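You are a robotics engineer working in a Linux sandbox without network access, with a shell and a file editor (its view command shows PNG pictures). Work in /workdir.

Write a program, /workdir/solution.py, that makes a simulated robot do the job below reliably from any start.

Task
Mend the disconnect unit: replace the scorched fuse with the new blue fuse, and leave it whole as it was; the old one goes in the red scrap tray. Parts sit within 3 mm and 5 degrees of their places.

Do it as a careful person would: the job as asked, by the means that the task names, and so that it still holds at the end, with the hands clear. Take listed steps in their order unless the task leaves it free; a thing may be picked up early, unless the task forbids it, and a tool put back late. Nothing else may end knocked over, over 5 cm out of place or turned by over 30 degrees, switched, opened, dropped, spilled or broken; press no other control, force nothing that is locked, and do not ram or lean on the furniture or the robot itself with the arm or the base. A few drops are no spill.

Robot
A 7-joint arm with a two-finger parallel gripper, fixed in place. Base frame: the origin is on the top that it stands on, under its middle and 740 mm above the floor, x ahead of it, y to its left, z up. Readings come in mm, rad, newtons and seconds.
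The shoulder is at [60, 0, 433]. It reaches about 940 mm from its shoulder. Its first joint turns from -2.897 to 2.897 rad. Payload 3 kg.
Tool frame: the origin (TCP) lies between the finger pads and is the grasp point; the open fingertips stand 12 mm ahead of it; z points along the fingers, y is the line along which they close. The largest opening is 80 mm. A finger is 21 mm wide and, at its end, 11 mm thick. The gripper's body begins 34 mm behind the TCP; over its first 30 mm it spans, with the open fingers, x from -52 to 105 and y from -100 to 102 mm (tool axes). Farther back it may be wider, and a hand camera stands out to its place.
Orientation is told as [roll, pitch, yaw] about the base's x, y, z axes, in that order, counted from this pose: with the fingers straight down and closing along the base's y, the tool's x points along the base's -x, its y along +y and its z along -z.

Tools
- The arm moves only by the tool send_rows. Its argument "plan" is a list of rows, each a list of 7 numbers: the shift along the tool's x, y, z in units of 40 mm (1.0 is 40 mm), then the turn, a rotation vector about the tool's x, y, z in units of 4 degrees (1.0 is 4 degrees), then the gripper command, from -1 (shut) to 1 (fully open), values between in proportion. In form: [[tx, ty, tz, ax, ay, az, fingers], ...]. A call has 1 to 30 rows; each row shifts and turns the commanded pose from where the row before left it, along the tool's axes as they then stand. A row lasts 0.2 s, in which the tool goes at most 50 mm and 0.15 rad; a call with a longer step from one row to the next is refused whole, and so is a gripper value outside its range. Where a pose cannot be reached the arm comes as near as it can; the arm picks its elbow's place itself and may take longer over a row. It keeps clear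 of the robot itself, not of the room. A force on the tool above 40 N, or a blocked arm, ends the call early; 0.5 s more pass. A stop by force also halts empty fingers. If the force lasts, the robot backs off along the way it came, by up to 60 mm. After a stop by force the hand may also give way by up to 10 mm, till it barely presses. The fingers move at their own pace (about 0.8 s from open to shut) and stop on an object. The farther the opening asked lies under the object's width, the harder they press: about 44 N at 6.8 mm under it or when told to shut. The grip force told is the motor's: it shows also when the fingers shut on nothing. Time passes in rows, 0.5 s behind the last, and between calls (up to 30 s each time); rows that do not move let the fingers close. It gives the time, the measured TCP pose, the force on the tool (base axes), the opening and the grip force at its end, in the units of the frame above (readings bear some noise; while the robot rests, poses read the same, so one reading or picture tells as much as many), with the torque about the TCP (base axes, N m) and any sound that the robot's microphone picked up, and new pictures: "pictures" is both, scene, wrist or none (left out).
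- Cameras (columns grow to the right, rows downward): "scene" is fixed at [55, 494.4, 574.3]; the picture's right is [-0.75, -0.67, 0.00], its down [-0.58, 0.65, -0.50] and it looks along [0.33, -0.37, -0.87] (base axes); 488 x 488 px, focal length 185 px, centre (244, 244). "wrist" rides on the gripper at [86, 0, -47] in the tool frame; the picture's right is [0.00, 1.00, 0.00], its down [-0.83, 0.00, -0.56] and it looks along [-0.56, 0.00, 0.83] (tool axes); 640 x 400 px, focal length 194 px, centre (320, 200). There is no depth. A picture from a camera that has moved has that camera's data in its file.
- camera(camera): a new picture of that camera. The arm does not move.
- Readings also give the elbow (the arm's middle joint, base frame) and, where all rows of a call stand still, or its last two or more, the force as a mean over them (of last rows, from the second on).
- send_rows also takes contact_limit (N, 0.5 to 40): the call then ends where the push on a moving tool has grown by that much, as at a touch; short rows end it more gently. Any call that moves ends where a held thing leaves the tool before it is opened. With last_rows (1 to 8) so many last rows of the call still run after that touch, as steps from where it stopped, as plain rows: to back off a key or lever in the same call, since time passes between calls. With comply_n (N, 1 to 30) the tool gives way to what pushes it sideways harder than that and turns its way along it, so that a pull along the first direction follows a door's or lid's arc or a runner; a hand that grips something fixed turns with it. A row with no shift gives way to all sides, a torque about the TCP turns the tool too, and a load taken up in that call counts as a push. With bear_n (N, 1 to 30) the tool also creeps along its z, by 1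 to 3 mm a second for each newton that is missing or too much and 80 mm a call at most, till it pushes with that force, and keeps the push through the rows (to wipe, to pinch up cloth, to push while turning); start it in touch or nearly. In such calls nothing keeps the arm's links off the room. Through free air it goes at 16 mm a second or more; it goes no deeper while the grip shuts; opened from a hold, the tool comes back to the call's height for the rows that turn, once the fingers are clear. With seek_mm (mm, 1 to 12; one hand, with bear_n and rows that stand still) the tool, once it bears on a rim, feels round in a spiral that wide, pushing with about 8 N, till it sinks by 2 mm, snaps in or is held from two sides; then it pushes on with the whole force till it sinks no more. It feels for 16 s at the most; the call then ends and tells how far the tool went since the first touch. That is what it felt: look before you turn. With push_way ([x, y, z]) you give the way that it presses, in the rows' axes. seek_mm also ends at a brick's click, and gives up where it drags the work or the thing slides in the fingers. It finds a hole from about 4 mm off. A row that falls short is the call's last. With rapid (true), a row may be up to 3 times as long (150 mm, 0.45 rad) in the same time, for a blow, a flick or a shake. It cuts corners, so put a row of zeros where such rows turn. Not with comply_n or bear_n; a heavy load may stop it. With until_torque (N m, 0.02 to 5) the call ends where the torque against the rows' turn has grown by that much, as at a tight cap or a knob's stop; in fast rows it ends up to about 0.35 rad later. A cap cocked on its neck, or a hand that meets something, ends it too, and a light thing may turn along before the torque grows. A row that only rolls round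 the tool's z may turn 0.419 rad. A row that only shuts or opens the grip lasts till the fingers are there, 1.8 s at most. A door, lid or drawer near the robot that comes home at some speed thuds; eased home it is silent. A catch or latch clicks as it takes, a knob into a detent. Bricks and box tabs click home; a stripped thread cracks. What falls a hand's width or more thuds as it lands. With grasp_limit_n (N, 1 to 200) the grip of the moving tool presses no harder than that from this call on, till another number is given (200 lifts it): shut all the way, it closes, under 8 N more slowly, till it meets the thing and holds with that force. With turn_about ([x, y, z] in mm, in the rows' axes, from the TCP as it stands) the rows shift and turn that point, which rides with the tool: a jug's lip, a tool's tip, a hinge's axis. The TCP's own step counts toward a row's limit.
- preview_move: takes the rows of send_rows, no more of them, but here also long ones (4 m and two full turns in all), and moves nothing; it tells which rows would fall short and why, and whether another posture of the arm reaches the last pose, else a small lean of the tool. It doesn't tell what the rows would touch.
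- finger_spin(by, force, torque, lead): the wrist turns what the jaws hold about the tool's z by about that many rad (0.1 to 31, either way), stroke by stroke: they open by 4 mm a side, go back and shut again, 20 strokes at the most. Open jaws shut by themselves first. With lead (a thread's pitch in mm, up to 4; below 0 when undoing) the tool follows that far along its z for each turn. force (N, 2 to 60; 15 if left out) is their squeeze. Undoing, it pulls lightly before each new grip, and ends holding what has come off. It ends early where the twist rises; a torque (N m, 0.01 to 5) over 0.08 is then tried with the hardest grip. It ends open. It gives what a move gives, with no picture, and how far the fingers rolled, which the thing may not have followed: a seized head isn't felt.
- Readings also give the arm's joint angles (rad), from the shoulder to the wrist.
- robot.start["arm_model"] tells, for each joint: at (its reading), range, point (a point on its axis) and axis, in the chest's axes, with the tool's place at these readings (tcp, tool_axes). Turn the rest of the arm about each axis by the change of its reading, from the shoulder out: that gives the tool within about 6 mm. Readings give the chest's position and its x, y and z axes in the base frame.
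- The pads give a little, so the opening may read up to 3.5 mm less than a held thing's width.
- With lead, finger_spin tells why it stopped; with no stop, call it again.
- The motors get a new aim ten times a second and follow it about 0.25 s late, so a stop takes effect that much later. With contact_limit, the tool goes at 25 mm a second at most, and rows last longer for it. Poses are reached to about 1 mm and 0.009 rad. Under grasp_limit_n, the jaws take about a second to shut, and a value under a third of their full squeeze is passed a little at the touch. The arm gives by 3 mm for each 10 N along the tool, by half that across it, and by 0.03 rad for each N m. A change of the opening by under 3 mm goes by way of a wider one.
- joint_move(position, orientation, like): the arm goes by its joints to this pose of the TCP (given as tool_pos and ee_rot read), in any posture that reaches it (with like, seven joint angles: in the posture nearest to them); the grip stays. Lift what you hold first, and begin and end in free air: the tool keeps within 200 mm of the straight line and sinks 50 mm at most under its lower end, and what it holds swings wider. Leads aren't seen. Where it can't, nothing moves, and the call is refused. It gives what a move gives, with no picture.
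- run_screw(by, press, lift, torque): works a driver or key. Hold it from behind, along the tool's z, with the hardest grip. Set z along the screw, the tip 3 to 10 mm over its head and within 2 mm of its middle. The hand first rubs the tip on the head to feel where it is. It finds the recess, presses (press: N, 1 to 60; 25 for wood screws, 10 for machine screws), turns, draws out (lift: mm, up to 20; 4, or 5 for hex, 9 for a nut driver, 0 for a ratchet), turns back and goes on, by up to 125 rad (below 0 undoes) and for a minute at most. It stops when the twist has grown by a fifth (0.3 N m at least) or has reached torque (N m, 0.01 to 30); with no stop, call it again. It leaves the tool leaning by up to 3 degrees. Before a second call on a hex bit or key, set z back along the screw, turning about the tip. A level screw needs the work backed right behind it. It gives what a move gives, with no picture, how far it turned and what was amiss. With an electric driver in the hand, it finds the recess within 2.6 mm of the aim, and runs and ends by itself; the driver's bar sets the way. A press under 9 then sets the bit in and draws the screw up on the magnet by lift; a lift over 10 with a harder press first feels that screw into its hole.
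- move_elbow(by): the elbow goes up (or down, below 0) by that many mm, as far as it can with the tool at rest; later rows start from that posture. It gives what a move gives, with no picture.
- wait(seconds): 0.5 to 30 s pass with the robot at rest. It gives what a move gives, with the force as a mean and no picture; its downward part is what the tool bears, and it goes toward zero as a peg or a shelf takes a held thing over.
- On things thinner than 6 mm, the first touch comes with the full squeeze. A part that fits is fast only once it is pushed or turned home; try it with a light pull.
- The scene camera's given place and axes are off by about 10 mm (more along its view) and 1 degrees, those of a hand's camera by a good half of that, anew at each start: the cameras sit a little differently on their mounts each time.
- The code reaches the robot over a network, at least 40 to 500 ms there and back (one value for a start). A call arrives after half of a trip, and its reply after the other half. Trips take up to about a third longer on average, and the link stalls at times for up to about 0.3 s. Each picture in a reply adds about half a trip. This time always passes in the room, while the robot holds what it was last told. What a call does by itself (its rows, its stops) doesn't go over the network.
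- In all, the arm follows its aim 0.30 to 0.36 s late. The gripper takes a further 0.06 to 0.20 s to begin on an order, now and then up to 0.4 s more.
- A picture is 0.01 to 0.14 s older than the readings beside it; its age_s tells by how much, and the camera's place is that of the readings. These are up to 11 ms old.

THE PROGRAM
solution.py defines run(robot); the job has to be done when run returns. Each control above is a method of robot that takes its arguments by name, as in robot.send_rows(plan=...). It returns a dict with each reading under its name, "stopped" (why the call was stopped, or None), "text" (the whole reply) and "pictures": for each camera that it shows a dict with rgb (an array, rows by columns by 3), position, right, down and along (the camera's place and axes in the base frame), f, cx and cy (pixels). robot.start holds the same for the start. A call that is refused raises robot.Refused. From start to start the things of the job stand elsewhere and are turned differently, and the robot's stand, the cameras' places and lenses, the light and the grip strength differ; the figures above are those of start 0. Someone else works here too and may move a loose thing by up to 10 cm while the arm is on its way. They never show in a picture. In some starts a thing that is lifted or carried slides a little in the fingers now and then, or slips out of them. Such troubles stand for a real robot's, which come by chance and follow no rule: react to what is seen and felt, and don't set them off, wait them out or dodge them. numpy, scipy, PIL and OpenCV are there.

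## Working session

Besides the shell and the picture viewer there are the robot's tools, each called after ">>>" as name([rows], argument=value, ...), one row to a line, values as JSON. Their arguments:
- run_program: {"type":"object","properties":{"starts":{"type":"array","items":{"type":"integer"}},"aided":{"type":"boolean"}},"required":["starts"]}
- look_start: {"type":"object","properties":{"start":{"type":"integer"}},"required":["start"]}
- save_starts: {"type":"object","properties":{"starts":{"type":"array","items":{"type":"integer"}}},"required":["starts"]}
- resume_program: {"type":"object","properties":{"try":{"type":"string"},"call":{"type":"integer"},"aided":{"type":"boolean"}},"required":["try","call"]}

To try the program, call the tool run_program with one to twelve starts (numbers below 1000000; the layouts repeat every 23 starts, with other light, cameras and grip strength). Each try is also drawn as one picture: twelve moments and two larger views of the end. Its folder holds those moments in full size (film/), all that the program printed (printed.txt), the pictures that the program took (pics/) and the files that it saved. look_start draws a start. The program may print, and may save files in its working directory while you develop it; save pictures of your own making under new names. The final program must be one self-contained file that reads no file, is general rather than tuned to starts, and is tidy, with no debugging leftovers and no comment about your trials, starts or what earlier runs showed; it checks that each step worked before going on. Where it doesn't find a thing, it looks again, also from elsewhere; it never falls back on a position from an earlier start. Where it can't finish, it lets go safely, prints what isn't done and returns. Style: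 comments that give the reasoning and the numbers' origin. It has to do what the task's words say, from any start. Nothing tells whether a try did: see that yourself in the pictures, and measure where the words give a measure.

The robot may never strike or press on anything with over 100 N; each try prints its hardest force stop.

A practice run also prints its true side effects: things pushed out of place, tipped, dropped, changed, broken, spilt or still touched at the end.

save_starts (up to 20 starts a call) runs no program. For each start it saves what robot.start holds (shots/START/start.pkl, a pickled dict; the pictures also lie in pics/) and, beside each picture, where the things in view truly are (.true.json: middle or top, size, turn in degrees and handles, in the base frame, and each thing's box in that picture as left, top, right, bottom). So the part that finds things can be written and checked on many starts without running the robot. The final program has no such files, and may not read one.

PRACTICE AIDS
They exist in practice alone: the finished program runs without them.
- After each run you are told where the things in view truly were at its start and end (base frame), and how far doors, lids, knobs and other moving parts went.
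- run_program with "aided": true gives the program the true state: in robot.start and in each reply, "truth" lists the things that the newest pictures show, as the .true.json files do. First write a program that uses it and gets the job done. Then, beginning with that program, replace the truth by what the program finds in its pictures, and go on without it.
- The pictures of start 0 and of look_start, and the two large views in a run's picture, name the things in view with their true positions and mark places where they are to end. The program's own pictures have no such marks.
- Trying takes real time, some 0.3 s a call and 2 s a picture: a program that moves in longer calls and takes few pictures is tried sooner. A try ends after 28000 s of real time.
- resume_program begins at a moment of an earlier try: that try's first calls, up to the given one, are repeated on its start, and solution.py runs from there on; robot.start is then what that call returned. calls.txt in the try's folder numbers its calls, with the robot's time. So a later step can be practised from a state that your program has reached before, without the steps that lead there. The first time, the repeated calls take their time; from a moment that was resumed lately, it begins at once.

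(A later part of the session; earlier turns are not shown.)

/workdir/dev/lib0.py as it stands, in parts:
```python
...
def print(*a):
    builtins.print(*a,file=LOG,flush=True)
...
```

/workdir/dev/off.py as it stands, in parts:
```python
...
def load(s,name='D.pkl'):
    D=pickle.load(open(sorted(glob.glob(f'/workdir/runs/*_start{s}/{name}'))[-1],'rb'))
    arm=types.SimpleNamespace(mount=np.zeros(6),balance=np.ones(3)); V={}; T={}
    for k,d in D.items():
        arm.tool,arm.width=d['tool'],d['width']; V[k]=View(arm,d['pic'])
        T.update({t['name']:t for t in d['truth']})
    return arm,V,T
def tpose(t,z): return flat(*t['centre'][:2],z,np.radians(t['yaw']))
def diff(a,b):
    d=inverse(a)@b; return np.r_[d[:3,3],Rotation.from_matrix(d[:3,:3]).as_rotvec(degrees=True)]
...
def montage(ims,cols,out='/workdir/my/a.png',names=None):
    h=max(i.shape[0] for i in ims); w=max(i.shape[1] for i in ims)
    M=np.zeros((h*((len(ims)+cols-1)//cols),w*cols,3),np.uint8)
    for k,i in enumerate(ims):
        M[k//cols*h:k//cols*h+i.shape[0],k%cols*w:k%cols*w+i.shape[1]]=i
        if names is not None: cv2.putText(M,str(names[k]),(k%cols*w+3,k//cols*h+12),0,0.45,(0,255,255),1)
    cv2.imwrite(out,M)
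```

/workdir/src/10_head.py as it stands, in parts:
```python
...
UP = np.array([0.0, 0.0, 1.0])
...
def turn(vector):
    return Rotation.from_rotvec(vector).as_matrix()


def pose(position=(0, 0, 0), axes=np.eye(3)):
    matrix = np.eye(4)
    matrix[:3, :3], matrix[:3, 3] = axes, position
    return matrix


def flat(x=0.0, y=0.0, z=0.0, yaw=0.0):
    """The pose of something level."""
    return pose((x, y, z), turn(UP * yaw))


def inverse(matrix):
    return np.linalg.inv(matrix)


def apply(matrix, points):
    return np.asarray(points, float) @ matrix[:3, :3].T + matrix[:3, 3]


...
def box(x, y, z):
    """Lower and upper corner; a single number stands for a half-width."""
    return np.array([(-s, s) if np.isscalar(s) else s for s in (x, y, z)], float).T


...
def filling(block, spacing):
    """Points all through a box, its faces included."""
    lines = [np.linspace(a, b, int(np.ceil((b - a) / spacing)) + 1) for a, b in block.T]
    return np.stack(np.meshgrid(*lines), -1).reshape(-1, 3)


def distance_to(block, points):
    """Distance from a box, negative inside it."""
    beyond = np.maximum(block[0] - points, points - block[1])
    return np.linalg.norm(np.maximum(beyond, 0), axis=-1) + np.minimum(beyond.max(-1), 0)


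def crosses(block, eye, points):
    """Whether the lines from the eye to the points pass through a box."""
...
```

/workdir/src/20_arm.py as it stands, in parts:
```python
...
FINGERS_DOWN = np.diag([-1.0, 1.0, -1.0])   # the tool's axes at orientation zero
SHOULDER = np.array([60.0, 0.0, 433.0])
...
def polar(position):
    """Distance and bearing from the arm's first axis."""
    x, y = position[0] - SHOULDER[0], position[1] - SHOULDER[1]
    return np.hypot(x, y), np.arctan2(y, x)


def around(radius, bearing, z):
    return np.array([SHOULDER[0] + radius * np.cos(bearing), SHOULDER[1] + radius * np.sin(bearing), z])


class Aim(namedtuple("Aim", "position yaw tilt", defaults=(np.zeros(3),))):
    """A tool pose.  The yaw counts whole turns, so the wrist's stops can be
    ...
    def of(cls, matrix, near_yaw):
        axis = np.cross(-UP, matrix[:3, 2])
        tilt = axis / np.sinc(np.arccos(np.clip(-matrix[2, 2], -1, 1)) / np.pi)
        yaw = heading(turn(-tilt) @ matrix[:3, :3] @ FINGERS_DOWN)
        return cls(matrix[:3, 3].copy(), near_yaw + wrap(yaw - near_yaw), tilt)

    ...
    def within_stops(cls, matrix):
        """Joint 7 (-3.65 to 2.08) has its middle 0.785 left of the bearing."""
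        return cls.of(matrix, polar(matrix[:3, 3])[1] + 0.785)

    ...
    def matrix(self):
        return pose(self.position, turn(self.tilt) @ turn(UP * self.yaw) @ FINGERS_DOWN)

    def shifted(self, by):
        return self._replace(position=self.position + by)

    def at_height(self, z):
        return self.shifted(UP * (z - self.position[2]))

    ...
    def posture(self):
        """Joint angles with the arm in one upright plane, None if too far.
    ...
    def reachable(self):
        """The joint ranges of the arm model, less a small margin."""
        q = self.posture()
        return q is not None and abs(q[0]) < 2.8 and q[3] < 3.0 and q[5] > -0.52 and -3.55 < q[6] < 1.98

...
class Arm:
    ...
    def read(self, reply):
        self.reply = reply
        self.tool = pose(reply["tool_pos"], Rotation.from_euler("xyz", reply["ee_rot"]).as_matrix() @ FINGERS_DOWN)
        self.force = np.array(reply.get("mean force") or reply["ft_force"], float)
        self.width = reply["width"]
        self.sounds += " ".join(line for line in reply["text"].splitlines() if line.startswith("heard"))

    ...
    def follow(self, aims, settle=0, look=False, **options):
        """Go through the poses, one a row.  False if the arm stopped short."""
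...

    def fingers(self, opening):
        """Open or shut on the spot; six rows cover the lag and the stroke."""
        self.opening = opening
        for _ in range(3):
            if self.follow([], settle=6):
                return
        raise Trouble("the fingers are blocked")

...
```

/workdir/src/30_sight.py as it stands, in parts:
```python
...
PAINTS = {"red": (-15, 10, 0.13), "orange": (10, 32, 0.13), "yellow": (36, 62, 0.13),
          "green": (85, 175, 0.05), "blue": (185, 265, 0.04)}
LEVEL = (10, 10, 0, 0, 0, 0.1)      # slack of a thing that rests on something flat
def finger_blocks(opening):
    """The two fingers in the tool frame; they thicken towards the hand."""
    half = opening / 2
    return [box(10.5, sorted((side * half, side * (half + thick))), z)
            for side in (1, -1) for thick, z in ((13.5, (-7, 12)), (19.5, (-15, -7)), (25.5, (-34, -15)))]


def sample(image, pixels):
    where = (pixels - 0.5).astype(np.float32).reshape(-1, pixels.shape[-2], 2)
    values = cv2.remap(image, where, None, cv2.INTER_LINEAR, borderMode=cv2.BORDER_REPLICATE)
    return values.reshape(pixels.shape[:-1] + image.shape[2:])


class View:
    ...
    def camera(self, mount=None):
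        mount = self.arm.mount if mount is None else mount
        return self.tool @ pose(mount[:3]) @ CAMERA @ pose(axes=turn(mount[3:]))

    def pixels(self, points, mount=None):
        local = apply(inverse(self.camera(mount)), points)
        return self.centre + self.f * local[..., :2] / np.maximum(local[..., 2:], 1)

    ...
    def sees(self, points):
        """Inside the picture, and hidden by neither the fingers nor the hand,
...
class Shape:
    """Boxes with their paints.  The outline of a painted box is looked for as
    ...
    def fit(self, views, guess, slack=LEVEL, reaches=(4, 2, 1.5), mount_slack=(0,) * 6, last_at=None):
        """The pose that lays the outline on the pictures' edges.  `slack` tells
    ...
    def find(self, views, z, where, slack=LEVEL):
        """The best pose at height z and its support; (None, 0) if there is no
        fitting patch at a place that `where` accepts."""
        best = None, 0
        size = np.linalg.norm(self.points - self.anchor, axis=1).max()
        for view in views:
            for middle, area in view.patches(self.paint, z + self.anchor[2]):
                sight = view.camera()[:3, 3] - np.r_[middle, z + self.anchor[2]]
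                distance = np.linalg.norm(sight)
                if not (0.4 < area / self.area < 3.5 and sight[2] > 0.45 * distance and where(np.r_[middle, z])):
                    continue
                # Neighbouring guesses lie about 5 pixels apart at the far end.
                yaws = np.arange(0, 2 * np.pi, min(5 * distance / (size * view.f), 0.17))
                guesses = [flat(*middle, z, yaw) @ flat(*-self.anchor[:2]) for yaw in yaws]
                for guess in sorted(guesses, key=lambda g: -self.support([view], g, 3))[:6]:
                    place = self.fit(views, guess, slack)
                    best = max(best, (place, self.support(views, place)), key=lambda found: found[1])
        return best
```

View /workdir/my/a.png

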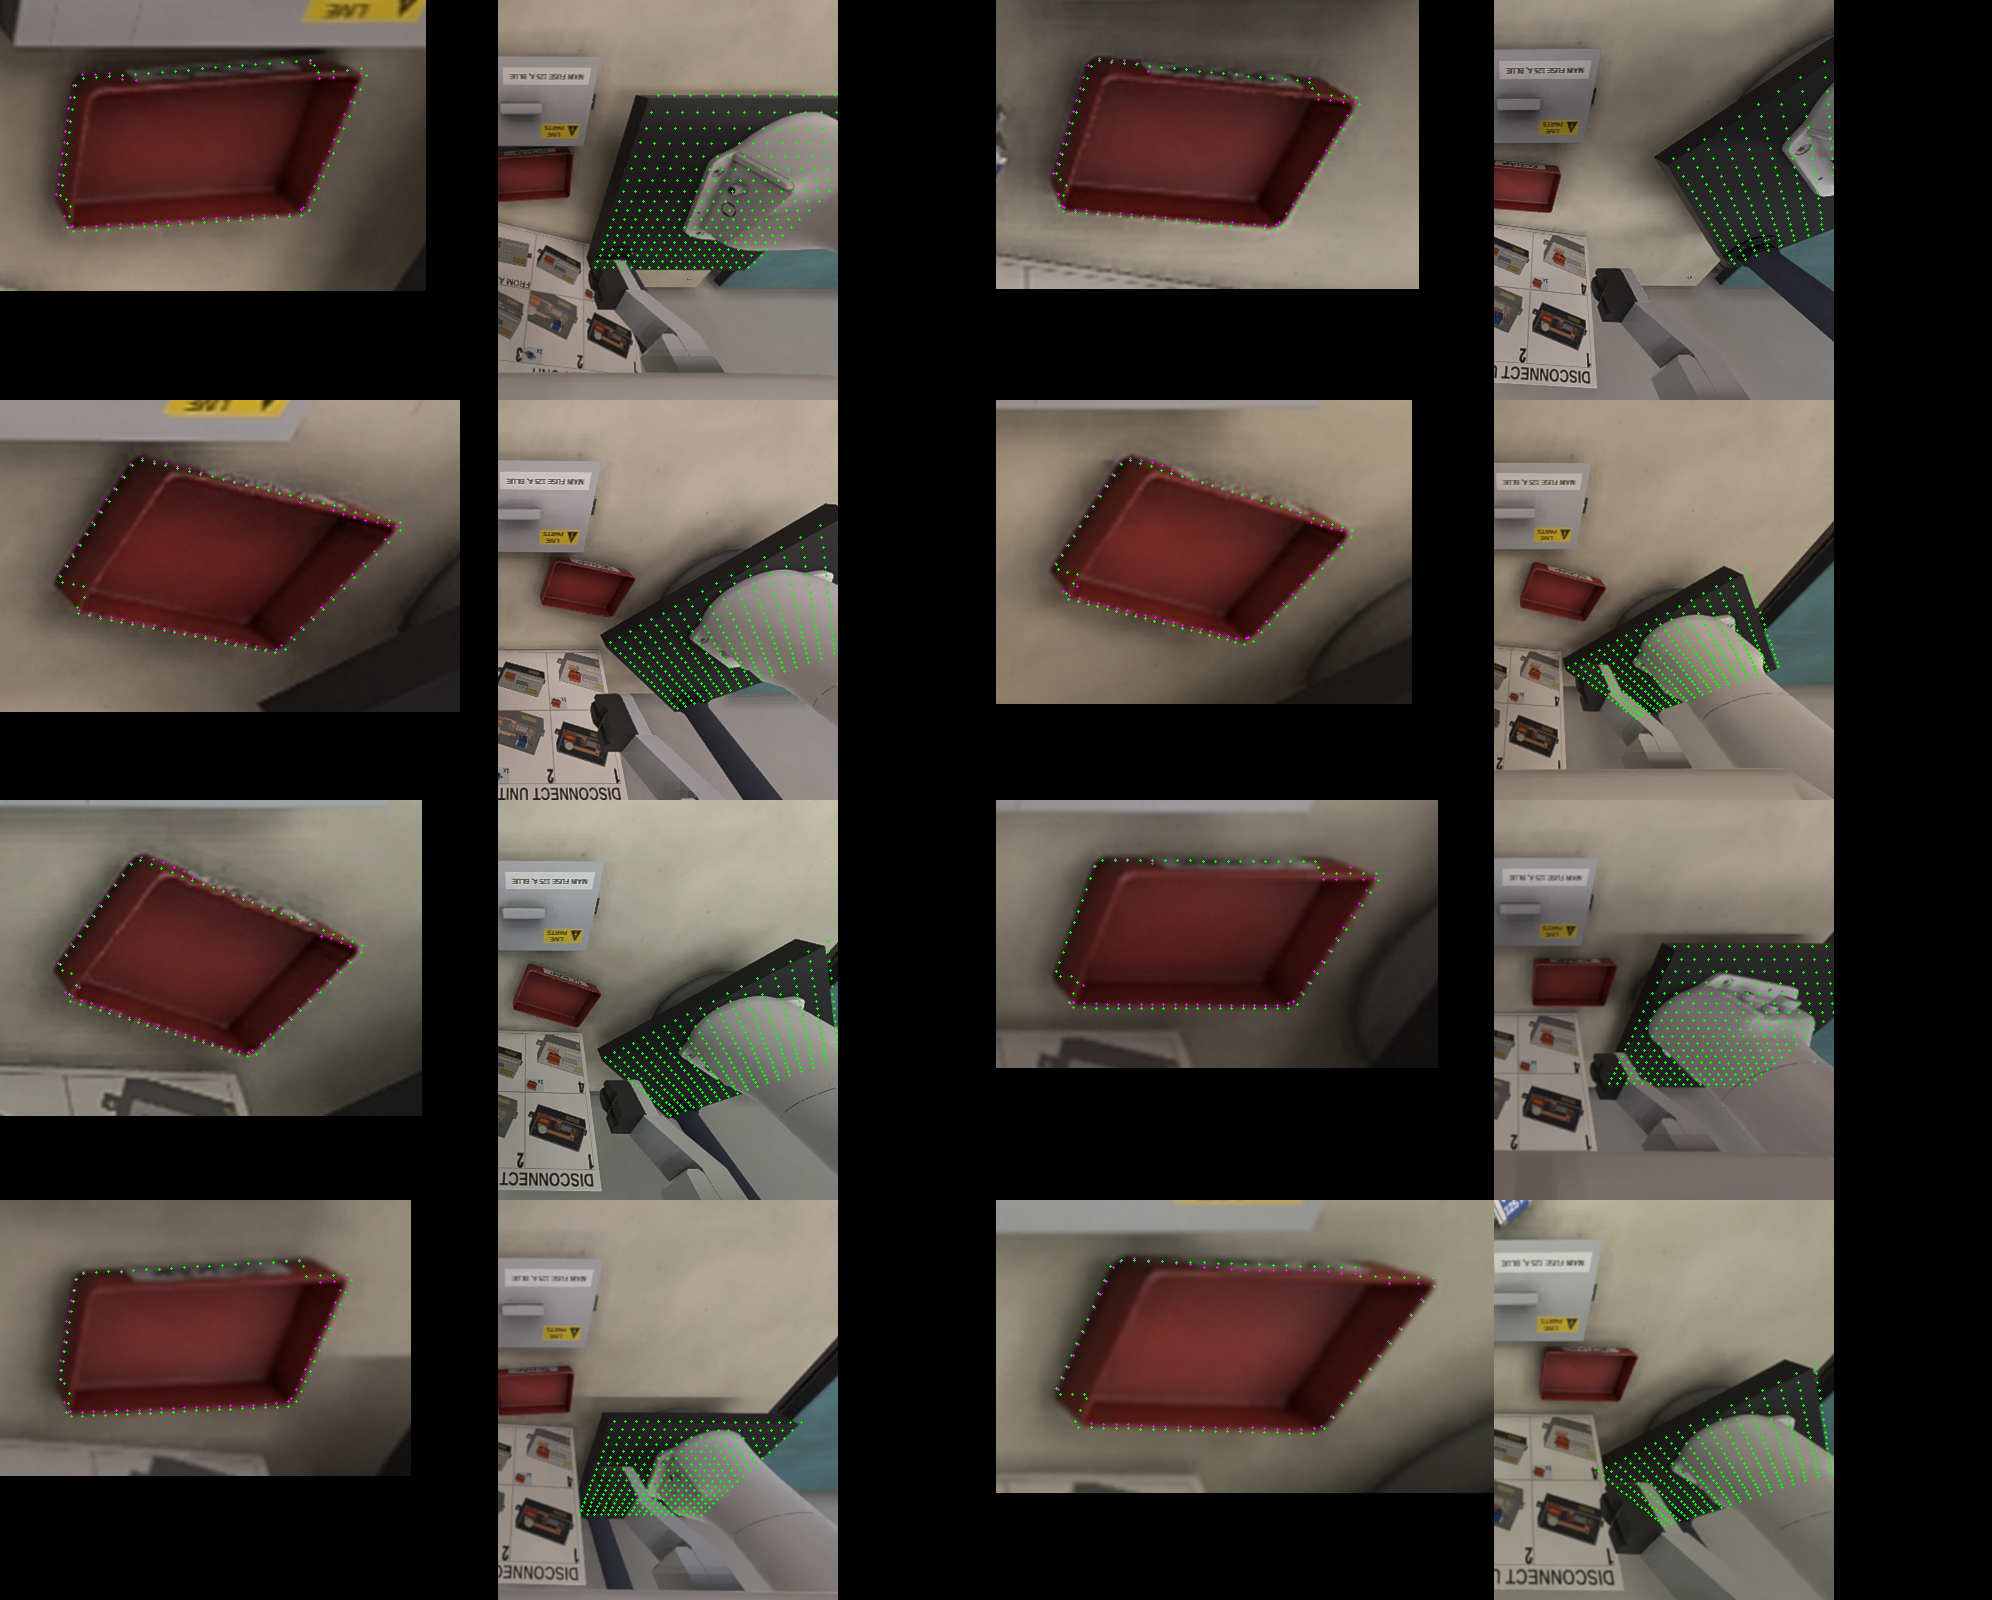

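```bash
cd /workdir && python - <<'E'
p='src/30_sight.py'; s=open(p).read()
s=s.replace('"green": (85, 175, 0.05)','"green": (70, 175, 0.035)')
s=s.replace("place = self.fit(views, guess, slack)\n","place = self.fit(views, guess, slack, (6, 3, 2, 1.5))\n").replace("key=lambda g: -self.support([view], g, 3))[:6]","key=lambda g: -self.support([view], g, 4))[:6]")
open(p,'w').write(s)
p='src/20_arm.py'; s=open(p).read()
s=s.replace('''    def at_height(self, z):
''','''    def back(self, by):
        """Drawn back along the fingers."""
        return self.shifted(-by * self.matrix[:3, 2])

    def at_height(self, z):
''')
s=s.replace('''    def fingers(self, opening):
''','''    def trimmed(self, aim):
        """The command that lands on a nearby pose: the arm at rest misses its
        command by up to 1 mm, and would miss this one alike."""
        now = Aim.of(self.tool, self.aim.yaw)
        return Aim(*(wanted + told - got for wanted, told, got in zip(aim, self.aim, now)))

    def relax(self):
        """Command the pose that the arm has, so that it presses on nothing."""
        self.follow([Aim.of(self.tool, self.aim.yaw)], settle=1)

    def fingers(self, opening):
''')
open(p,'w').write(s)
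E
cat > src/40_parts.py <<'E'

# --------------------------------------------------------------------- parts
# Sizes were measured in pictures of the parts.  A part's frame lies in the
# middle of its underside, x along its length.  The unit's frame lies on the
# table under the lid's middle: x towards the plug, y towards the leaflet.

class Part:
    """`body` is the boxes it fills and `seat` its pose in the unit, which it
    enters `entry` mm higher.  It is gripped `grip` mm above its underside,
    where it is `width` wide."""

    def __init__(self, name, shape, body, seat=None, entry=0, grip=0, width=0):
        self.name, self.shape, self.body, self.seat = name, shape, body, seat
        self.entry, self.grip, self.width = entry, grip, width
        self.height = max(block[1, 2] for block in body)
        self.points = np.concatenate([filling(block, 10) for block in body])


def walled(x, y, floor, top):
    """An open box with walls of 5 mm."""
    return [box(x, y, (0, floor)), box(x, (y - 5, y), (0, top)), box(x, (-y, 5 - y), (0, top)),
            box((x - 5, x), y, (0, top)), box((-x, 5 - x), y, (0, top))]


def fuse(name, paint):
    """A white body with a coloured band over top and sides, and two blades."""
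    shape = Shape(paint, (0, 0, 27), 900, 2, (box(15, 13, (30, 30)), paint), (box(22, 12.5, (0, 29.5)), None),
                  *[(box(15, (13 * side, 13 * side), (4, 30)), paint) for side in (1, -1)],
                  *[(box(sorted((15 * end, 22 * end)), 13, (30, 30)), "any") for end in (1, -1)],
                  *[(box(sorted((26 * end, 45 * end)), 2, (22, 22)), "any") for end in (1, -1)])
    return Part(name, shape, [box(25, 13, (0, 30)), box(45, 2, (8, 22))], flat(-40, 0, 16), entry=11, grip=22, width=26)


LID = Part("lid", Shape("yellow", (-68, 36, 10), 1320, 5,
                        (box(110, 60, (10, 10)), "any"),
                        (box((-100, 20), (-48, -28), (10, 10)), "any"),      # the white label
                        (box((-98, -38), (25, 47), (10, 10)), "yellow"),     # the warning label
                        (box((-35, 25), 7, (10, 34)), None),                 # the handle
                        (box((44, 96), (-41, -9), (10, 17)), None),          # the plug or its hole
                        (box((48, 92), (-32, -18), (17, 42)), None)),
           [box(110, 60, (0, 10)), box((-35, 25), 7, (10, 34))], flat(0, 0, 44), entry=6, grip=26, width=14)
PLUG = Part("service plug", Shape("orange", (0, 0, 29), 1900, 2.5, (box(26, 16, (16, 21)), "orange"),
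                                  (box(21.5, 6.7, (21, 45.3)), "orange")),
            [box(26, 16, (0, 21)), box(22, 7, (21, 46))], flat(70, -25, 40), entry=14, grip=37, width=14)
TRAY = Part("scrap tray", Shape("red", (0, 0, 22), 16000, 8, (box(79, 49, (1, 34)), "red")), walled(80, 50, 4, 35))
NEW_FUSE, OLD_FUSE = fuse("blue fuse", "blue"), fuse("scorched fuse", "any")
SPARES = fuse("green fuse", "green"), fuse("yellow fuse", "yellow")

# The housing with its screw tabs, the plug's socket and the can beside it.
HOUSING = walled(110, 60, 6, 50) + [box(135, 12, (0, 9)), box((45, 95), (-41, -9), (0, 42)), box((40, 80), (5, 45), (0, 44))]
# The plate that the robot stands on and its column, in the base frame.
STAND = [box((-195, 152), (-140, 208), (0, 102)), box((-90, 140), 90, (100, 500))]
HAND = np.concatenate([filling(block, 17) for block in (box(52, 102, (-85, -34)), box((0, 105), 50, (-85, -34)))])
E
cat > src/50_bench.py <<'E'

# --------------------------------------------------------------------- bench

class Bench:
    """What stands where: the known parts as boxes, and a chart in the unit's
    frame of how far each spot is from anything else that isn't bare table."""

    CELL = 4.0
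    CORNER = np.array([-600.0, -220.0])
    GRID = np.stack(np.meshgrid(np.arange(-600, 600, CELL), np.arange(-220, 520, CELL), 0, indexing="ij"), -1)[:, :, 0]

    def __init__(self, unit):
        self.unit = unit
        self.places = {part: unit @ part.seat for part in (OLD_FUSE, LID, PLUG)}
        self.seated = set(self.places)

    def solids(self, skip=None):
        return [(np.eye(4), STAND), (self.unit, HOUSING)] + [
            (place, part.body) for part, place in self.places.items() if part is not skip]

    def update(self, views, parts):
        """Find these parts anew and chart the rest."""
        def on_table(point):
            u, v, _ = apply(inverse(self.unit), point)
            return -220 < v < 420 and polar(point)[0] < 900 and (abs(u) > 112 or abs(v) > 66)

        for part in parts:
            self.places.pop(part, None)
            place, support = part.shape.find(views, 0, on_table)
            if support > (0.3 if part is TRAY else 0.5):
                self.places[part] = place
        self.chart(views)

    def chart(self, views):
        cells = apply(self.unit, self.GRID)
        u, v = self.GRID[..., 0], self.GRID[..., 1]
        bare, strange, covered = np.zeros((3,) + u.shape, bool)
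        for view in views:
            seen, behind = view.sees(cells), np.zeros(u.shape, bool)
            for place, blocks in self.solids():
                eye, local = apply(inverse(place), view.camera()[:3, 3]), apply(inverse(place), cells)
                for block in blocks:
                    behind |= crosses(block + [[-7], [7]], eye, local)
            # Shadows leave the table's colour shares within 0.01 of those
            # round the unit; the nearest rival, white paper, is 0.03 off.
            colours = sample(cv2.GaussianBlur(view.rgb, (0, 0), 1), view.pixels(cells)) + 2
            shares = colours / colours.sum(-1, keepdims=True)
            table = np.median(shares[seen & ~behind & (np.abs(u) < 400) & (np.abs(v - 40) < 180)], axis=0)
            alike = np.linalg.norm(shares - table, axis=-1) < 0.018
            bare |= seen & ndimage.binary_erosion(ndimage.median_filter(alike, 3))
            strange |= seen & ~behind & ~ndimage.binary_dilation(alike)
            covered |= seen | behind
        blocked = ndimage.binary_opening(~bare & (strange | ~covered), np.ones((2, 2)))
        # Anything over 60 mm wide behind the unit is taken for the leaflet.
        tall = ndimage.binary_opening(blocked, np.ones((15, 15))) & (v > 100)
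        tall = ndimage.binary_dilation(tall, iterations=6, mask=blocked)
        self.low_gap, self.tall_gap = (ndimage.distance_transform_edt(~mask) * self.CELL for mask in (blocked, tall))

    def charted(self, chart, spots):
        return ndimage.map_coordinates(chart, np.moveaxis(spots - self.CORNER, -1, 0) / self.CELL, order=1, mode="nearest")

    def leaflet_gap(self, points):
        """The leaflet is 265 mm high and leans back by 27 degrees; 20 are counted on."""
        local = apply(inverse(self.unit), points)
        z = local[..., 2]
        return np.maximum(self.charted(self.tall_gap, local[..., :2] - z[..., None] * (0, 0.36)), z - 275)

    def gap(self, points, skip=None):
        """How far the points are from everything but the table top.  Small
        unknown things count as high as a fuse or the tray."""
        local = apply(inverse(self.unit), points)
        gaps = [np.maximum(self.charted(self.low_gap, local[..., :2]), local[..., 2] - 35), self.leaflet_gap(points)]
        for place, blocks in self.solids(skip):
            local = apply(inverse(place), points)
            gaps += [distance_to(block, local) for block in blocks]
        return np.min(gaps, axis=0)

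    def room(self, aim, opening, load=np.zeros((0, 3)), skip=None):
        """The least gap round fingers, hand, load and forearm at a pose."""
        if aim is None or not aim.reachable():
            return -np.inf
        points = np.concatenate([HAND, load] + [filling(block, 6) for block in finger_blocks(opening)])
        # Wrist and forearm as balls of 65 mm, high enough to meet only the leaflet.
        bearing, shoulder = aim.posture()[:2]
        flange = aim.back(207).position
        wrist = flange - around(88, bearing, 0) + around(0, 0, 0)
        elbow = around(327 * np.sin(shoulder + 0.255), bearing, SHOULDER[2] + 327 * np.cos(shoulder + 0.255))
        balls = np.array([aim.back(140).position, flange] + [wrist + k * (elbow - wrist) for k in (0, 0.2, 0.4)])
        return min(self.gap(apply(aim.matrix, points), skip).min(), self.leaflet_gap(balls).min() - 65)

    def parking(self, part, keep_free=()):
        """Poses on bare table for a part, the best first: near its seat,
        little turned, with room round it and in easy reach."""
        cells = apply(self.unit, self.GRID)
        gap = self.gap(cells + UP * 5)
        for place, block in keep_free:
            gap = np.minimum(gap, distance_to(block, apply(inverse(place), cells + UP * 5)))
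        radius = polar(np.moveaxis(cells, -1, 0))[0]
        way = np.linalg.norm(self.GRID - part.seat[:3, 3], axis=-1)
        # Its footprint, with the open fingers beside it.
        footprint = np.maximum(part.body[0][1, :2], 32)
        offsets = np.stack(np.meshgrid(*[np.arange(-33, 34) * self.CELL] * 2, indexing="ij"), -1)
        options = []
        for yaw in np.radians(np.arange(-90, 91, 15)):
            kernel = (np.abs(offsets @ turn(UP * yaw)[:2, :2]) <= footprint + 2).all(-1)
            margin = cv2.erode(gap.astype(np.float32), kernel.astype(np.uint8))
            cost = way + 60 * abs(yaw) - 10 * np.minimum(margin, 28) + 2 * np.maximum(np.abs(radius - 500) - 160, 0)
            good = (margin > 6) & (radius > 270) & (radius < 770)
            options += [(cost[i, j], *self.GRID[i, j, :2], yaw) for i, j in np.argwhere(good[::2, ::2]) * 2]
        return (self.unit @ flat(u, v, 0, yaw) for _, u, v, yaw in sorted(options))
E
cat > /tmp/t2.py <<'E'
exec(open('/workdir/dev/off.py').read())
H=pickle.load(open('/workdir/dev/H.pkl','rb'))
ims=[];BS={}
for s in range(23):
    t=time.time()
    arm,V,T=load(s); arm.mount=H[s][0]; U=H[s][1]@flat(z=-44)
    B=Bench(U); B.update([V['s0'],V['s1'],V['out']],(TRAY,NEW_FUSE)+SPARES); t1=time.time()-t
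    g=B.gap(apply(U,B.GRID)+UP*5); im=np.stack([np.clip(g*5,0,200),np.clip(g*5,0,200),np.where(B.tall_gap==0,150,np.where(B.low_gap==0,80,np.clip(g*5,0,200)))],-1).astype(np.uint8)
    im=np.ascontiguousarray(im.transpose(1,0,2)[::-1])
    px=lambda P:((apply(inverse(U),P)[:,:2]-B.CORNER)/4*(1,-1)+(0,im.shape[0]-1)).round().astype(np.int32)
    keep=[(B.places[NEW_FUSE],box(45,45,50))] if NEW_FUSE in B.places else []
    out=[]
    for part,col in((LID,(255,0,0)),(PLUG,(0,128,255))):
        for n,P in enumerate(B.parking(part,keep)):
            a=Aim.within_stops(P@pose((0,0,part.grip),FINGERS_DOWN))
            if B.room(a,34)>6 and a.back(90).reachable(): break
        b=part.body[0]; cv2.polylines(im,[px(apply(P,[(x*b[1,0],y*b[1,1],0) for x,y in((1,1),(1,-1),(-1,-1),(-1,1))]))],True,col,1)
        keep.append((P,b+[[-5],[5]])); out.append((n,diff(U,P)[[0,1,5]].round(),int(polar(P[:3,3])[0])))
    print(s,len(B.places),out,round(t1,1),round(time.time()-t,1))
    ims.append(cv2.resize(im,None,fx=1.3,fy=1.3,interpolation=0))
montage(ims,4,names=range(23))
E
python /tmp/t2.py
```

```text
0 7 [(0, array([  48., -212.,  -75.]), 512), (0, array([ 160., -108.,    0.]), 568)] 7.8 8.8
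1 7 [(2, array([ -16., -148.,    0.]), 482), (0, array([ 160., -116.,    0.]), 631)] 7.5 8.4
2 7 [(0, array([  16., -212.,   60.]), 543), (0, array([120., 124.,  -0.]), 558)] 9.5 10.3
3 7 [(0, array([120., 212.,   0.]), 601), (22, array([  32., -140.,    0.]), 598)] 8.9 9.9
4 7 [(3, array([ -16., -148.,   -0.]), 501), (0, array([ 160., -116.,   -0.]), 610)] 8.8 9.8
5 7 [(0, array([-216.,  252.,  -15.]), 345), (2, array([208.,  28.,   0.]), 646)] 7.3 8.2
6 7 [(0, array([  16., -204.,  -90.]), 528), (2, array([208.,  28.,  -0.]), 605)] 6.1 6.9
7 7 [(0, array([ -56., -148.,    0.]), 476), (2, array([ 160., -116.,  -15.]), 649)] 7.3 8.1
8 7 [(0, array([  64., -196.,  -90.]), 631), (2, array([200.,  28.,  15.]), 657)] 6.6 7.5
9 7 [(0, array([176., 212.,   0.]), 657), (0, array([ -16., -124.,    0.]), 549)] 5.5 6.3
10 7 [(0, array([ -24., -140.,    0.]), 524), (0, array([ 80., 124.,   0.]), 560)] 8.5 9.3
11 7 [(4, array([ -32., -148.,    0.]), 492), (2, array([208.,  28.,   0.]), 584)] 6.1 7.0
12 7 [(0, array([  72., -188.,  -90.]), 579), (0, array([224.,  28.,  -0.]), 664)] 7.7 8.5
13 7 [(0, array([-136., -212.,  -30.]), 541), (9, array([  96., -148.,    0.]), 658)] 6.4 7.4
14 7 [(0, array([-40., 300.,   0.]), 402), (33, array([  72., -148.,    0.]), 639)] 6.2 7.2
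15 7 [(0, array([160., 212.,   0.]), 547), (2, array([208.,  28.,   0.]), 616)] 6.8 7.6
16 7 [(0, array([-280.,  -36.,   -0.]), 340), (25, array([   8., -124.,   15.]), 588)] 7.9 8.8
17 7 [(0, array([112., 188.,  15.]), 432), (16, array([  24., -140.,    0.]), 469)] 5.3 6.2
18 7 [(0, array([-280.,  -36.,   -0.]), 322), (10, array([208.,  28.,  -0.]), 635)] 5.9 6.7
19 7 [(3, array([ -16., -148.,    0.]), 439), (2, array([208.,  28.,   0.]), 598)] 6.6 7.4
20 7 [(8, array([ -48., -164.,   -0.]), 612), (1, array([ 72., 244.,  -0.]), 552)] 7.4 8.3
21 7 [(0, array([ 96., 188.,  15.]), 485), (2, array([ 160., -116.,  -15.]), 651)] 5.4 6.3
22 7 [(0, array([  48., -212.,   75.]), 524), (2, array([208.,  28.,   0.]), 646)] 7.7 8.5
```

View /workdir/my/a.png

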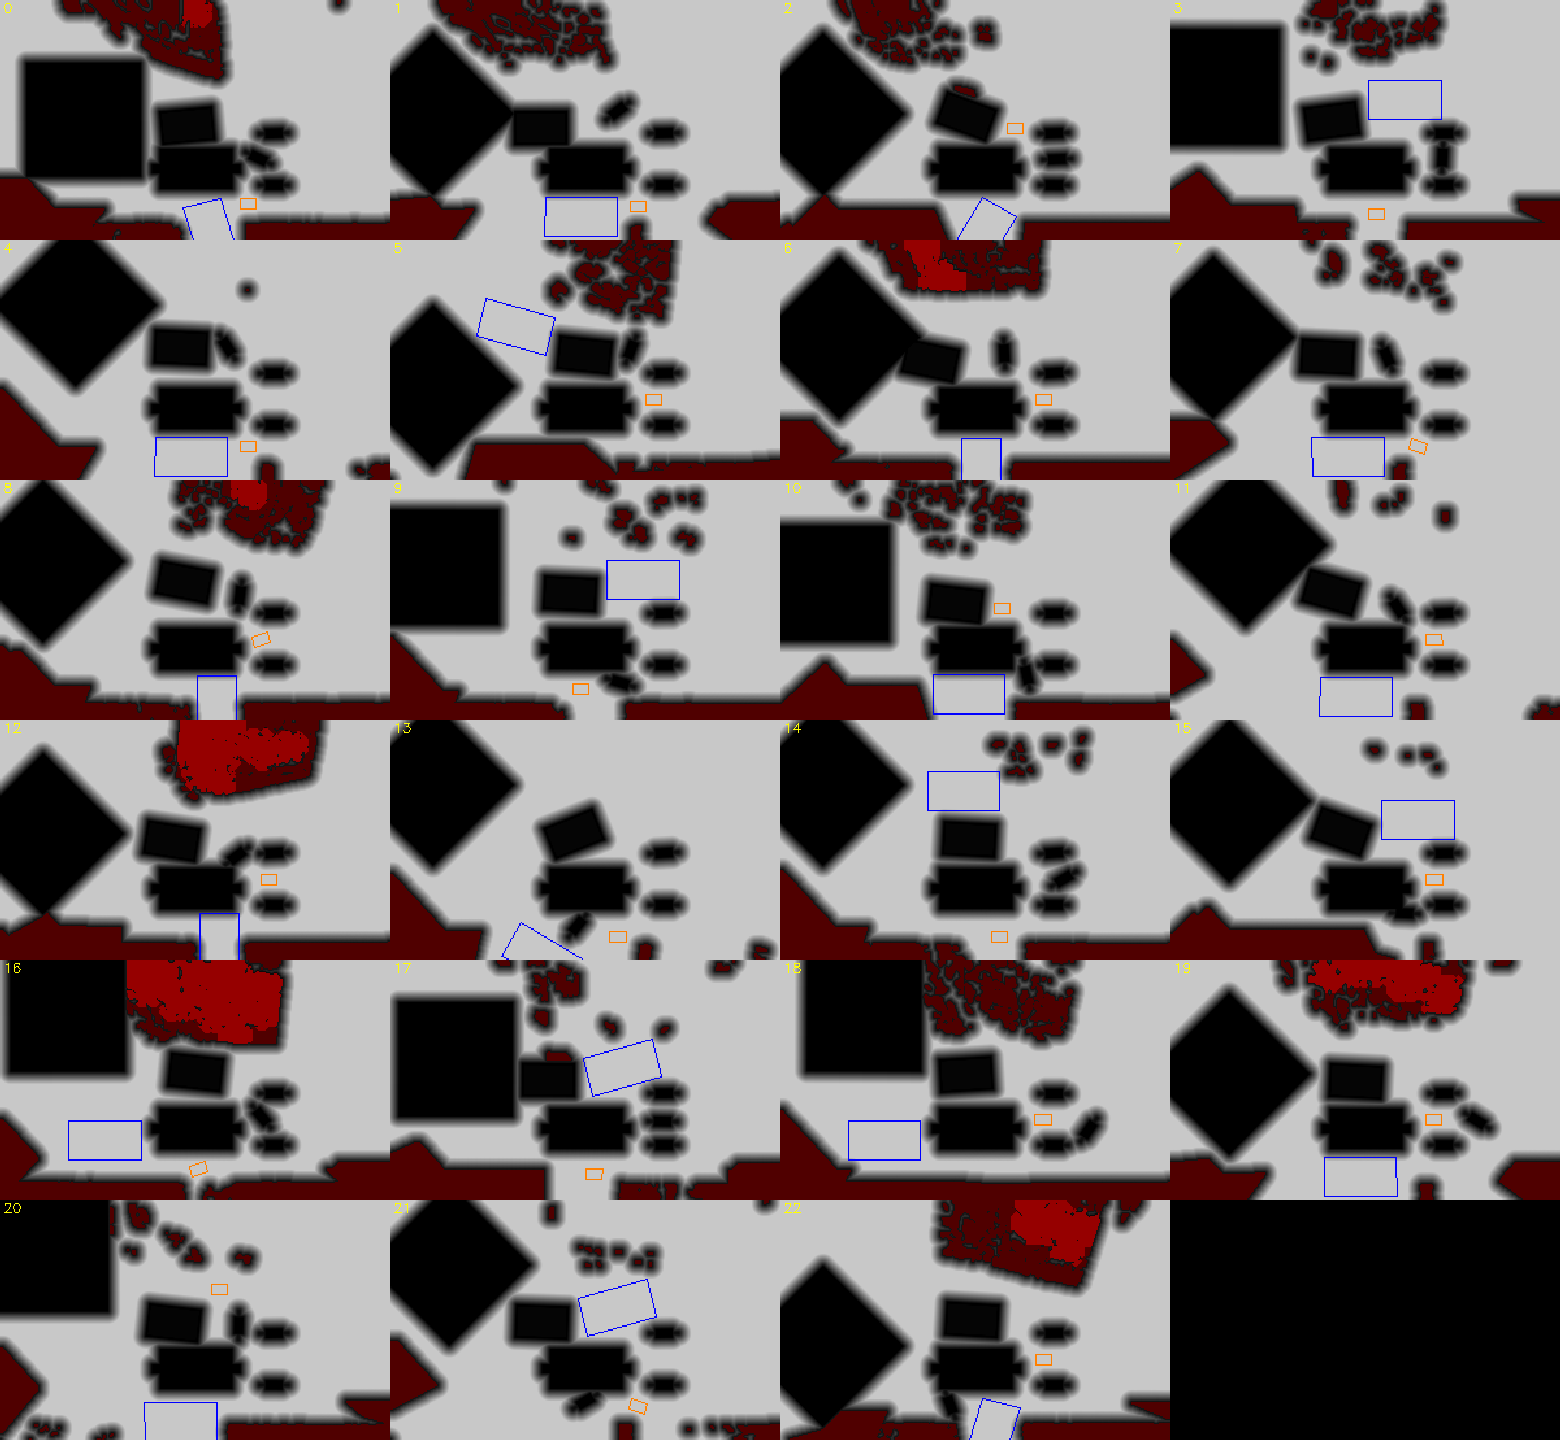

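```bash
cd /workdir && cat > /tmp/t2.py <<'E'
exec(open('/workdir/dev/off.py').read())
H=pickle.load(open('/workdir/dev/H.pkl','rb'))
for s in range(23):
    arm,V,T=load(s); arm.mount=H[s][0]; U=H[s][1]@flat(z=-44)
    B=Bench(U)
    for p,n in((TRAY,'red scrap tray'),(NEW_FUSE,'blue fuse'),(SPARES[0],'green fuse'),(SPARES[1],'yellow fuse')): B.places[p]=tpose(T[n],0)
    cells=apply(U,B.GRID);u,v=B.GRID[...,0],B.GRID[...,1]; o=[]
    Lf=tpose(T['leaflet'],0); ll=apply(inverse(Lf),cells)
    for k in('s0','out'):
        view=V[k]; seen=view.sees(cells); behind=np.zeros(u.shape,bool)
        for place, blocks in B.solids():
            eye, local = apply(inverse(place), view.camera()[:3, 3]), apply(inverse(place), cells)
            for block in blocks: behind |= crosses(block + [[-7], [7]], eye, local)
        col=sample(cv2.GaussianBlur(view.rgb,(0,0),1.5),view.pixels(cells))+2; sh=col/col.sum(-1,keepdims=True)
        ref=np.median(sh[seen&~behind&(np.abs(u)<400)&(np.abs(v-40)<180)],0); d=(sh-ref)*1000
        f=d[...,2]-d[...,1]
        tab=seen&~behind&(v>-145)&(ll[...,1]<-85)&(np.abs(u)<500); lf=seen&~behind&(np.abs(ll[...,0])<150)&(ll[...,1]>-55)&(ll[...,1]<60); fl=seen&~behind&(v<-175)
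        pc=lambda m,q,f=f:np.percentile(f[m],q).round().astype(int) if m.sum()>50 else None
        o+=[k,'tab',pc(tab,(.5,99.5)),pc(tab,(.5,99.5),d[...,0]-d[...,1]),'leaf',pc(lf,(10,20,50)),'floor',pc(fl,(2,50))]
    print(s,*o)
E
python /tmp/t2.py
```

```text
0 s0 tab [-7 16] [-4  9] leaf [-1 17 21] floor None out tab [-4  6] [-2  5] leaf None floor [18 26]
1 s0 tab [-4 14] [-4 11] leaf [-2 15 19] floor None out tab [-4  7] [-2  7] leaf [ 9 11 17] floor [10 16]
2 s0 tab [-7 14] [-2 11] leaf [ 0 15 19] floor None out tab [-8 18] [-2 21] leaf [-13  12  19] floor [12 24]
3 s0 tab [-6 14] [-3  8] leaf [-13  13  19] floor None out tab [-6 19] [-3 12] leaf [ 3 18 20] floor [16 27]
4 s0 tab [-7 10] [-2  8] leaf [-13  11  16] floor None out tab [-6 15] [-2 14] leaf [-11  13  17] floor [10 19]
5 s0 tab [-4 16] [-4  6] leaf [ 2 19 22] floor None out tab [-4 16] [-3  6] leaf [ 4 17 19] floor [15 24]
6 s0 tab [-5 14] [-4  7] leaf [ 0 18 21] floor None out tab [-3  6] [-3  5] leaf None floor [22 30]
7 s0 tab [-6 13] [-3  7] leaf [-6 11 17] floor None out tab [-6  5] [-2  3] leaf None floor [10 16]
8 s0 tab [-5 14] [-3  8] leaf [-5 17 21] floor None out tab [-5 17] [-3  8] leaf [-7 17 20] floor [16 26]
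9 s0 tab [-7 11] [-3 10] leaf [-9 13 17] floor None out tab [-6 16] [-2 15] leaf [-2 15 18] floor [14 25]
10 s0 tab [-6 15] [-3 10] leaf [ 2 16 20] floor None out tab [-6 17] [-3 19] leaf [ 1 15 18] floor [13 23]
11 s0 tab [-5 11] [-4  7] leaf [-10  10  14] floor None out tab [-4  7] [-3  7] leaf None floor [13 18]
12 s0 tab [-5 16] [-4  7] leaf [-7 16 21] floor None out tab [-5 18] [-3 10] leaf [ 6 19 22] floor [20 28]
13 s0 tab [-7 10] [-2  8] leaf [-11  10  15] floor None out tab [-7 13] [-2 17] leaf [-1 13 15] floor [ 9 17]
14 s0 tab [-6 13] [-3  8] leaf [-13  12  18] floor None out tab [-6 18] [-3 15] leaf [ 7 18 19] floor [16 25]
15 s0 tab [-5  9] [-3  7] leaf [-14  12  16] floor None out tab [-5 16] [-2  9] leaf [-6  9 16] floor [ 6 15]
16 s0 tab [-5 18] [-3  9] leaf [-3 19 24] floor None out tab [-4 22] [-3 10] leaf [-9 22 25] floor [24 33]
17 s0 tab [-4 16] [-3  5] leaf [ 1 17 20] floor None out tab [-4 17] [-3 33] leaf [-13  13  16] floor [ 9 16]
18 s0 tab [-5 16] [-4  9] leaf [-3 18 21] floor None out tab [-5 21] [-5 11] leaf [-1 21 23] floor [32 39]
19 s0 tab [-6 15] [-3  7] leaf [-4 17 20] floor None out tab [-4 15] [-3  3] leaf [ 5 18 21] floor [11 16]
20 s0 tab [-7 10] [-3 10] leaf [-6 13 16] floor None out tab [-6 16] [-3  9] leaf [-9 16 19] floor [14 22]
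21 s0 tab [-3 12] [-4  8] leaf [-9 12 14] floor None out tab [-3  7] [-3  4] leaf None floor [13 19]
22 s0 tab [-3 17] [-4  7] leaf [-6 17 22] floor None out tab [-3 17] [-3  7] leaf [ 0 18 21] floor [19 27]
```

```bash
cd /workdir && python - <<'E'
p='src/50_bench.py'; s=open(p).read()
a=s.index('    def chart(self'); b=s.index('    def charted(')
s=s[:a]+'''    def chart(self, views):
        cells = apply(self.unit, self.GRID)
        u, v = self.GRID[..., 0], self.GRID[..., 1]
        near = (np.abs(u) < 400) & (np.abs(v - 40) < 180)
        bare, strange = np.zeros((2,) + u.shape, bool)
        for view in views:
            seen = view.sees(cells)
            for place, blocks in self.solids():
                eye, local = apply(inverse(place), view.camera()[:3, 3]), apply(inverse(place), cells)
                for block in blocks:
                    seen &= ~crosses(block + [[-5], [5]], eye, local)
            # The table is smooth, and even in shadow its share of blue is within
            # 0.01 of that round the unit; paper and floor have 0.015 more.
            colours = sample(cv2.GaussianBlur(view.rgb, (0, 0), 1.2), view.pixels(cells)) + 2
            red, green, blue = np.moveaxis(colours / colours.sum(-1, keepdims=True), -1, 0)
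            alike = ndimage.gaussian_gradient_magnitude(np.log(colours.sum(-1)), 0.7) < 0.08
            for tinge, limit in ((blue - green, 0.01), (red - green, 0.02)):
                alike &= np.abs(tinge - np.median(tinge[seen & near])) < limit
            table = ndimage.binary_opening(alike & seen, np.ones((3, 3)))
            table = ndimage.binary_propagation(table & near, mask=table)
            bare |= table
            strange |= seen & ~table
        strange = ndimage.binary_opening(strange & ~bare, np.ones((3, 3)))
        # Anything over 60 mm wide behind the unit is taken for the leaflet, as is all behind that.
        tall = ndimage.binary_opening(ndimage.binary_closing(strange, np.ones((5, 5))) & (v > 100), np.ones((15, 15)))
        tall = np.logical_or.accumulate(ndimage.binary_dilation(tall, iterations=5, mask=strange), axis=1)
        bare = ndimage.binary_closing(bare, np.ones((3, 3))) & ~tall
        self.bare_within, self.strange_within, self.leaflet_within = (
            ndimage.distance_transform_edt(mask) * self.CELL for mask in (bare, ~strange, ~tall))

'''+s[b:]
s=s.replace("self.tall_gap","self.leaflet_within").replace("self.low_gap","self.strange_within")
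s=s.replace("gap = self.gap(cells + UP * 5)\n","gap = np.minimum(self.gap(cells + UP * 5), self.bare_within + 4)\n")
s=s.replace("margin = cv2.erode(gap.astype(np.float32), kernel.astype(np.uint8))","margin = cv2.erode(gap.astype(np.float32), kernel.astype(np.uint8), borderValue=0)")
open(p,'w').write(s)
E
cat > /tmp/t2.py <<'E'
exec(open('/workdir/dev/off.py').read())
H=pickle.load(open('/workdir/dev/H.pkl','rb'))
ims=[];BS={}
for s in range(23):
    t=time.time()
    arm,V,T=load(s); arm.mount=H[s][0]; U=H[s][1]@flat(z=-44)
    B=Bench(U)
    for p,n in((TRAY,'red scrap tray'),(NEW_FUSE,'blue fuse'),(SPARES[0],'green fuse'),(SPARES[1],'yellow fuse')): B.places[p]=tpose(T[n],0)
    B.chart([V['s0'],V['s1'],V['out']]); t1=time.time()-t
    g=B.gap(apply(U,B.GRID)+UP*5); im=np.zeros(g.shape+(3,),np.uint8)+60
    im[B.bare_within>0]=200; im[g<=0]=0; im[B.strange_within==0]=(0,90,90); im[B.leaflet_within==0]=(0,0,150)
    im=np.ascontiguousarray(im.transpose(1,0,2)[::-1])
    px=lambda P:((apply(inverse(U),P)[:,:2]-B.CORNER)/4*(1,-1)+(0,im.shape[0]-1)).round().astype(np.int32)
    cv2.polylines(im,[px(apply(tpose(T['leaflet'],0),[(-210,-67,0),(210,-67,0),(210,67,0),(-210,67,0)]))],True,(0,255,0),1)
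    keep=[(B.places[NEW_FUSE],box(45,45,50))] if NEW_FUSE in B.places else []
    out=[]
    for part,col in((LID,(255,0,0)),(PLUG,(0,128,255))):
        for n,P in enumerate(B.parking(part,keep)):
            a=Aim.within_stops(P@pose((0,0,part.grip),FINGERS_DOWN))
            if B.room(a,34)>6 and a.back(90).reachable(): break
        else: out.append('NONE'); continue
        b=part.body[0]; cv2.polylines(im,[px(apply(P,[(x*b[1,0],y*b[1,1],0) for x,y in((1,1),(1,-1),(-1,-1),(-1,1))]))],True,col,1)
        keep.append((P,b+[[-5],[5]])); out.append((n,*diff(U,P)[[0,1,5]].round().tolist(),int(polar(P[:3,3])[0])))
    print(s,len(B.places),out,round(t1,1),round(time.time()-t,1))
    ims.append(cv2.resize(im,None,fx=1.3,fy=1.3,interpolation=0))
montage(ims,4,names=range(23))
E
python /tmp/t2.py
```

```text
0 7 [(0, 240.0, 228.0, 0.0, 640), (0, 152.0, -108.0, 0.0, 561)] 1.2 2.2
1 7 [(0, 240.0, 268.0, -30.0, 701), (2, 208.0, 28.0, 0.0, 648)] 1.1 1.8
2 7 [(3, 216.0, 228.0, 30.0, 668), (20, 152.0, -108.0, -0.0, 620)] 0.9 1.8
3 7 [(0, 120.0, 196.0, 15.0, 600), (15, -200.0, -28.0, 0.0, 342)] 0.9 1.9
4 7 [(9, -280.0, -44.0, -15.0, 287), (2, 208.0, 28.0, -0.0, 584)] 1.2 2.1
5 7 [(0, -232.0, 252.0, -30.0, 334), (2, 208.0, 28.0, 0.0, 646)] 1.1 1.9
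6 7 [(0, 272.0, 228.0, -0.0, 665), (2, 208.0, 28.0, -0.0, 605)] 0.9 1.7
7 7 [(0, -240.0, -84.0, 0.0, 297), (2, 208.0, 28.0, 0.0, 654)] 1.0 1.8
8 7 [(0, -224.0, -12.0, -90.0, 292), (2, 200.0, 28.0, 15.0, 657)] 1.0 1.8
9 7 [(0, -272.0, -44.0, 15.0, 298), (0, 96.0, 124.0, 0.0, 577)] 1.0 1.8
10 7 [(51, 256.0, 204.0, 15.0, 740), (0, 80.0, 132.0, 0.0, 560)] 1.0 2.0
11 7 [(0, -280.0, -68.0, 0.0, 310), (2, 208.0, 36.0, 0.0, 581)] 1.0 1.8
12 7 [(0, -208.0, 348.0, -60.0, 347), (0, 224.0, 28.0, -0.0, 664)] 0.9 1.7
13 7 [(0, -280.0, -44.0, 0.0, 322), (0, 128.0, 124.0, 0.0, 576)] 0.9 1.7
14 7 [(0, -280.0, -36.0, 0.0, 315), (0, 128.0, 124.0, 0.0, 576)] 0.9 1.7
15 7 [(13, 136.0, 196.0, 0.0, 523), (2, 208.0, 28.0, 0.0, 616)] 1.0 1.9
16 7 [(0, -280.0, -36.0, -0.0, 340), (0, 152.0, 172.0, -0.0, 590)] 1.0 1.7
17 7 [(2, 376.0, 156.0, -45.0, 696), (0, 72.0, 124.0, 0.0, 395)] 0.9 1.7
18 7 [(0, -280.0, -44.0, -0.0, 329), (2, 208.0, 28.0, -0.0, 635)] 0.9 1.7
19 7 [(35, 376.0, 180.0, -30.0, 769), (2, 208.0, 28.0, 0.0, 598)] 1.0 1.9
20 7 [(0, -280.0, -12.0, -0.0, 345), (14, 200.0, 28.0, 15.0, 721)] 1.0 1.9
21 7 [(0, -280.0, -68.0, -0.0, 324), (2, 208.0, 28.0, -0.0, 631)] 0.9 1.7
22 7 [(0, -224.0, 260.0, -15.0, 345), (2, 208.0, 28.0, 0.0, 646)] 1.0 1.8
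```

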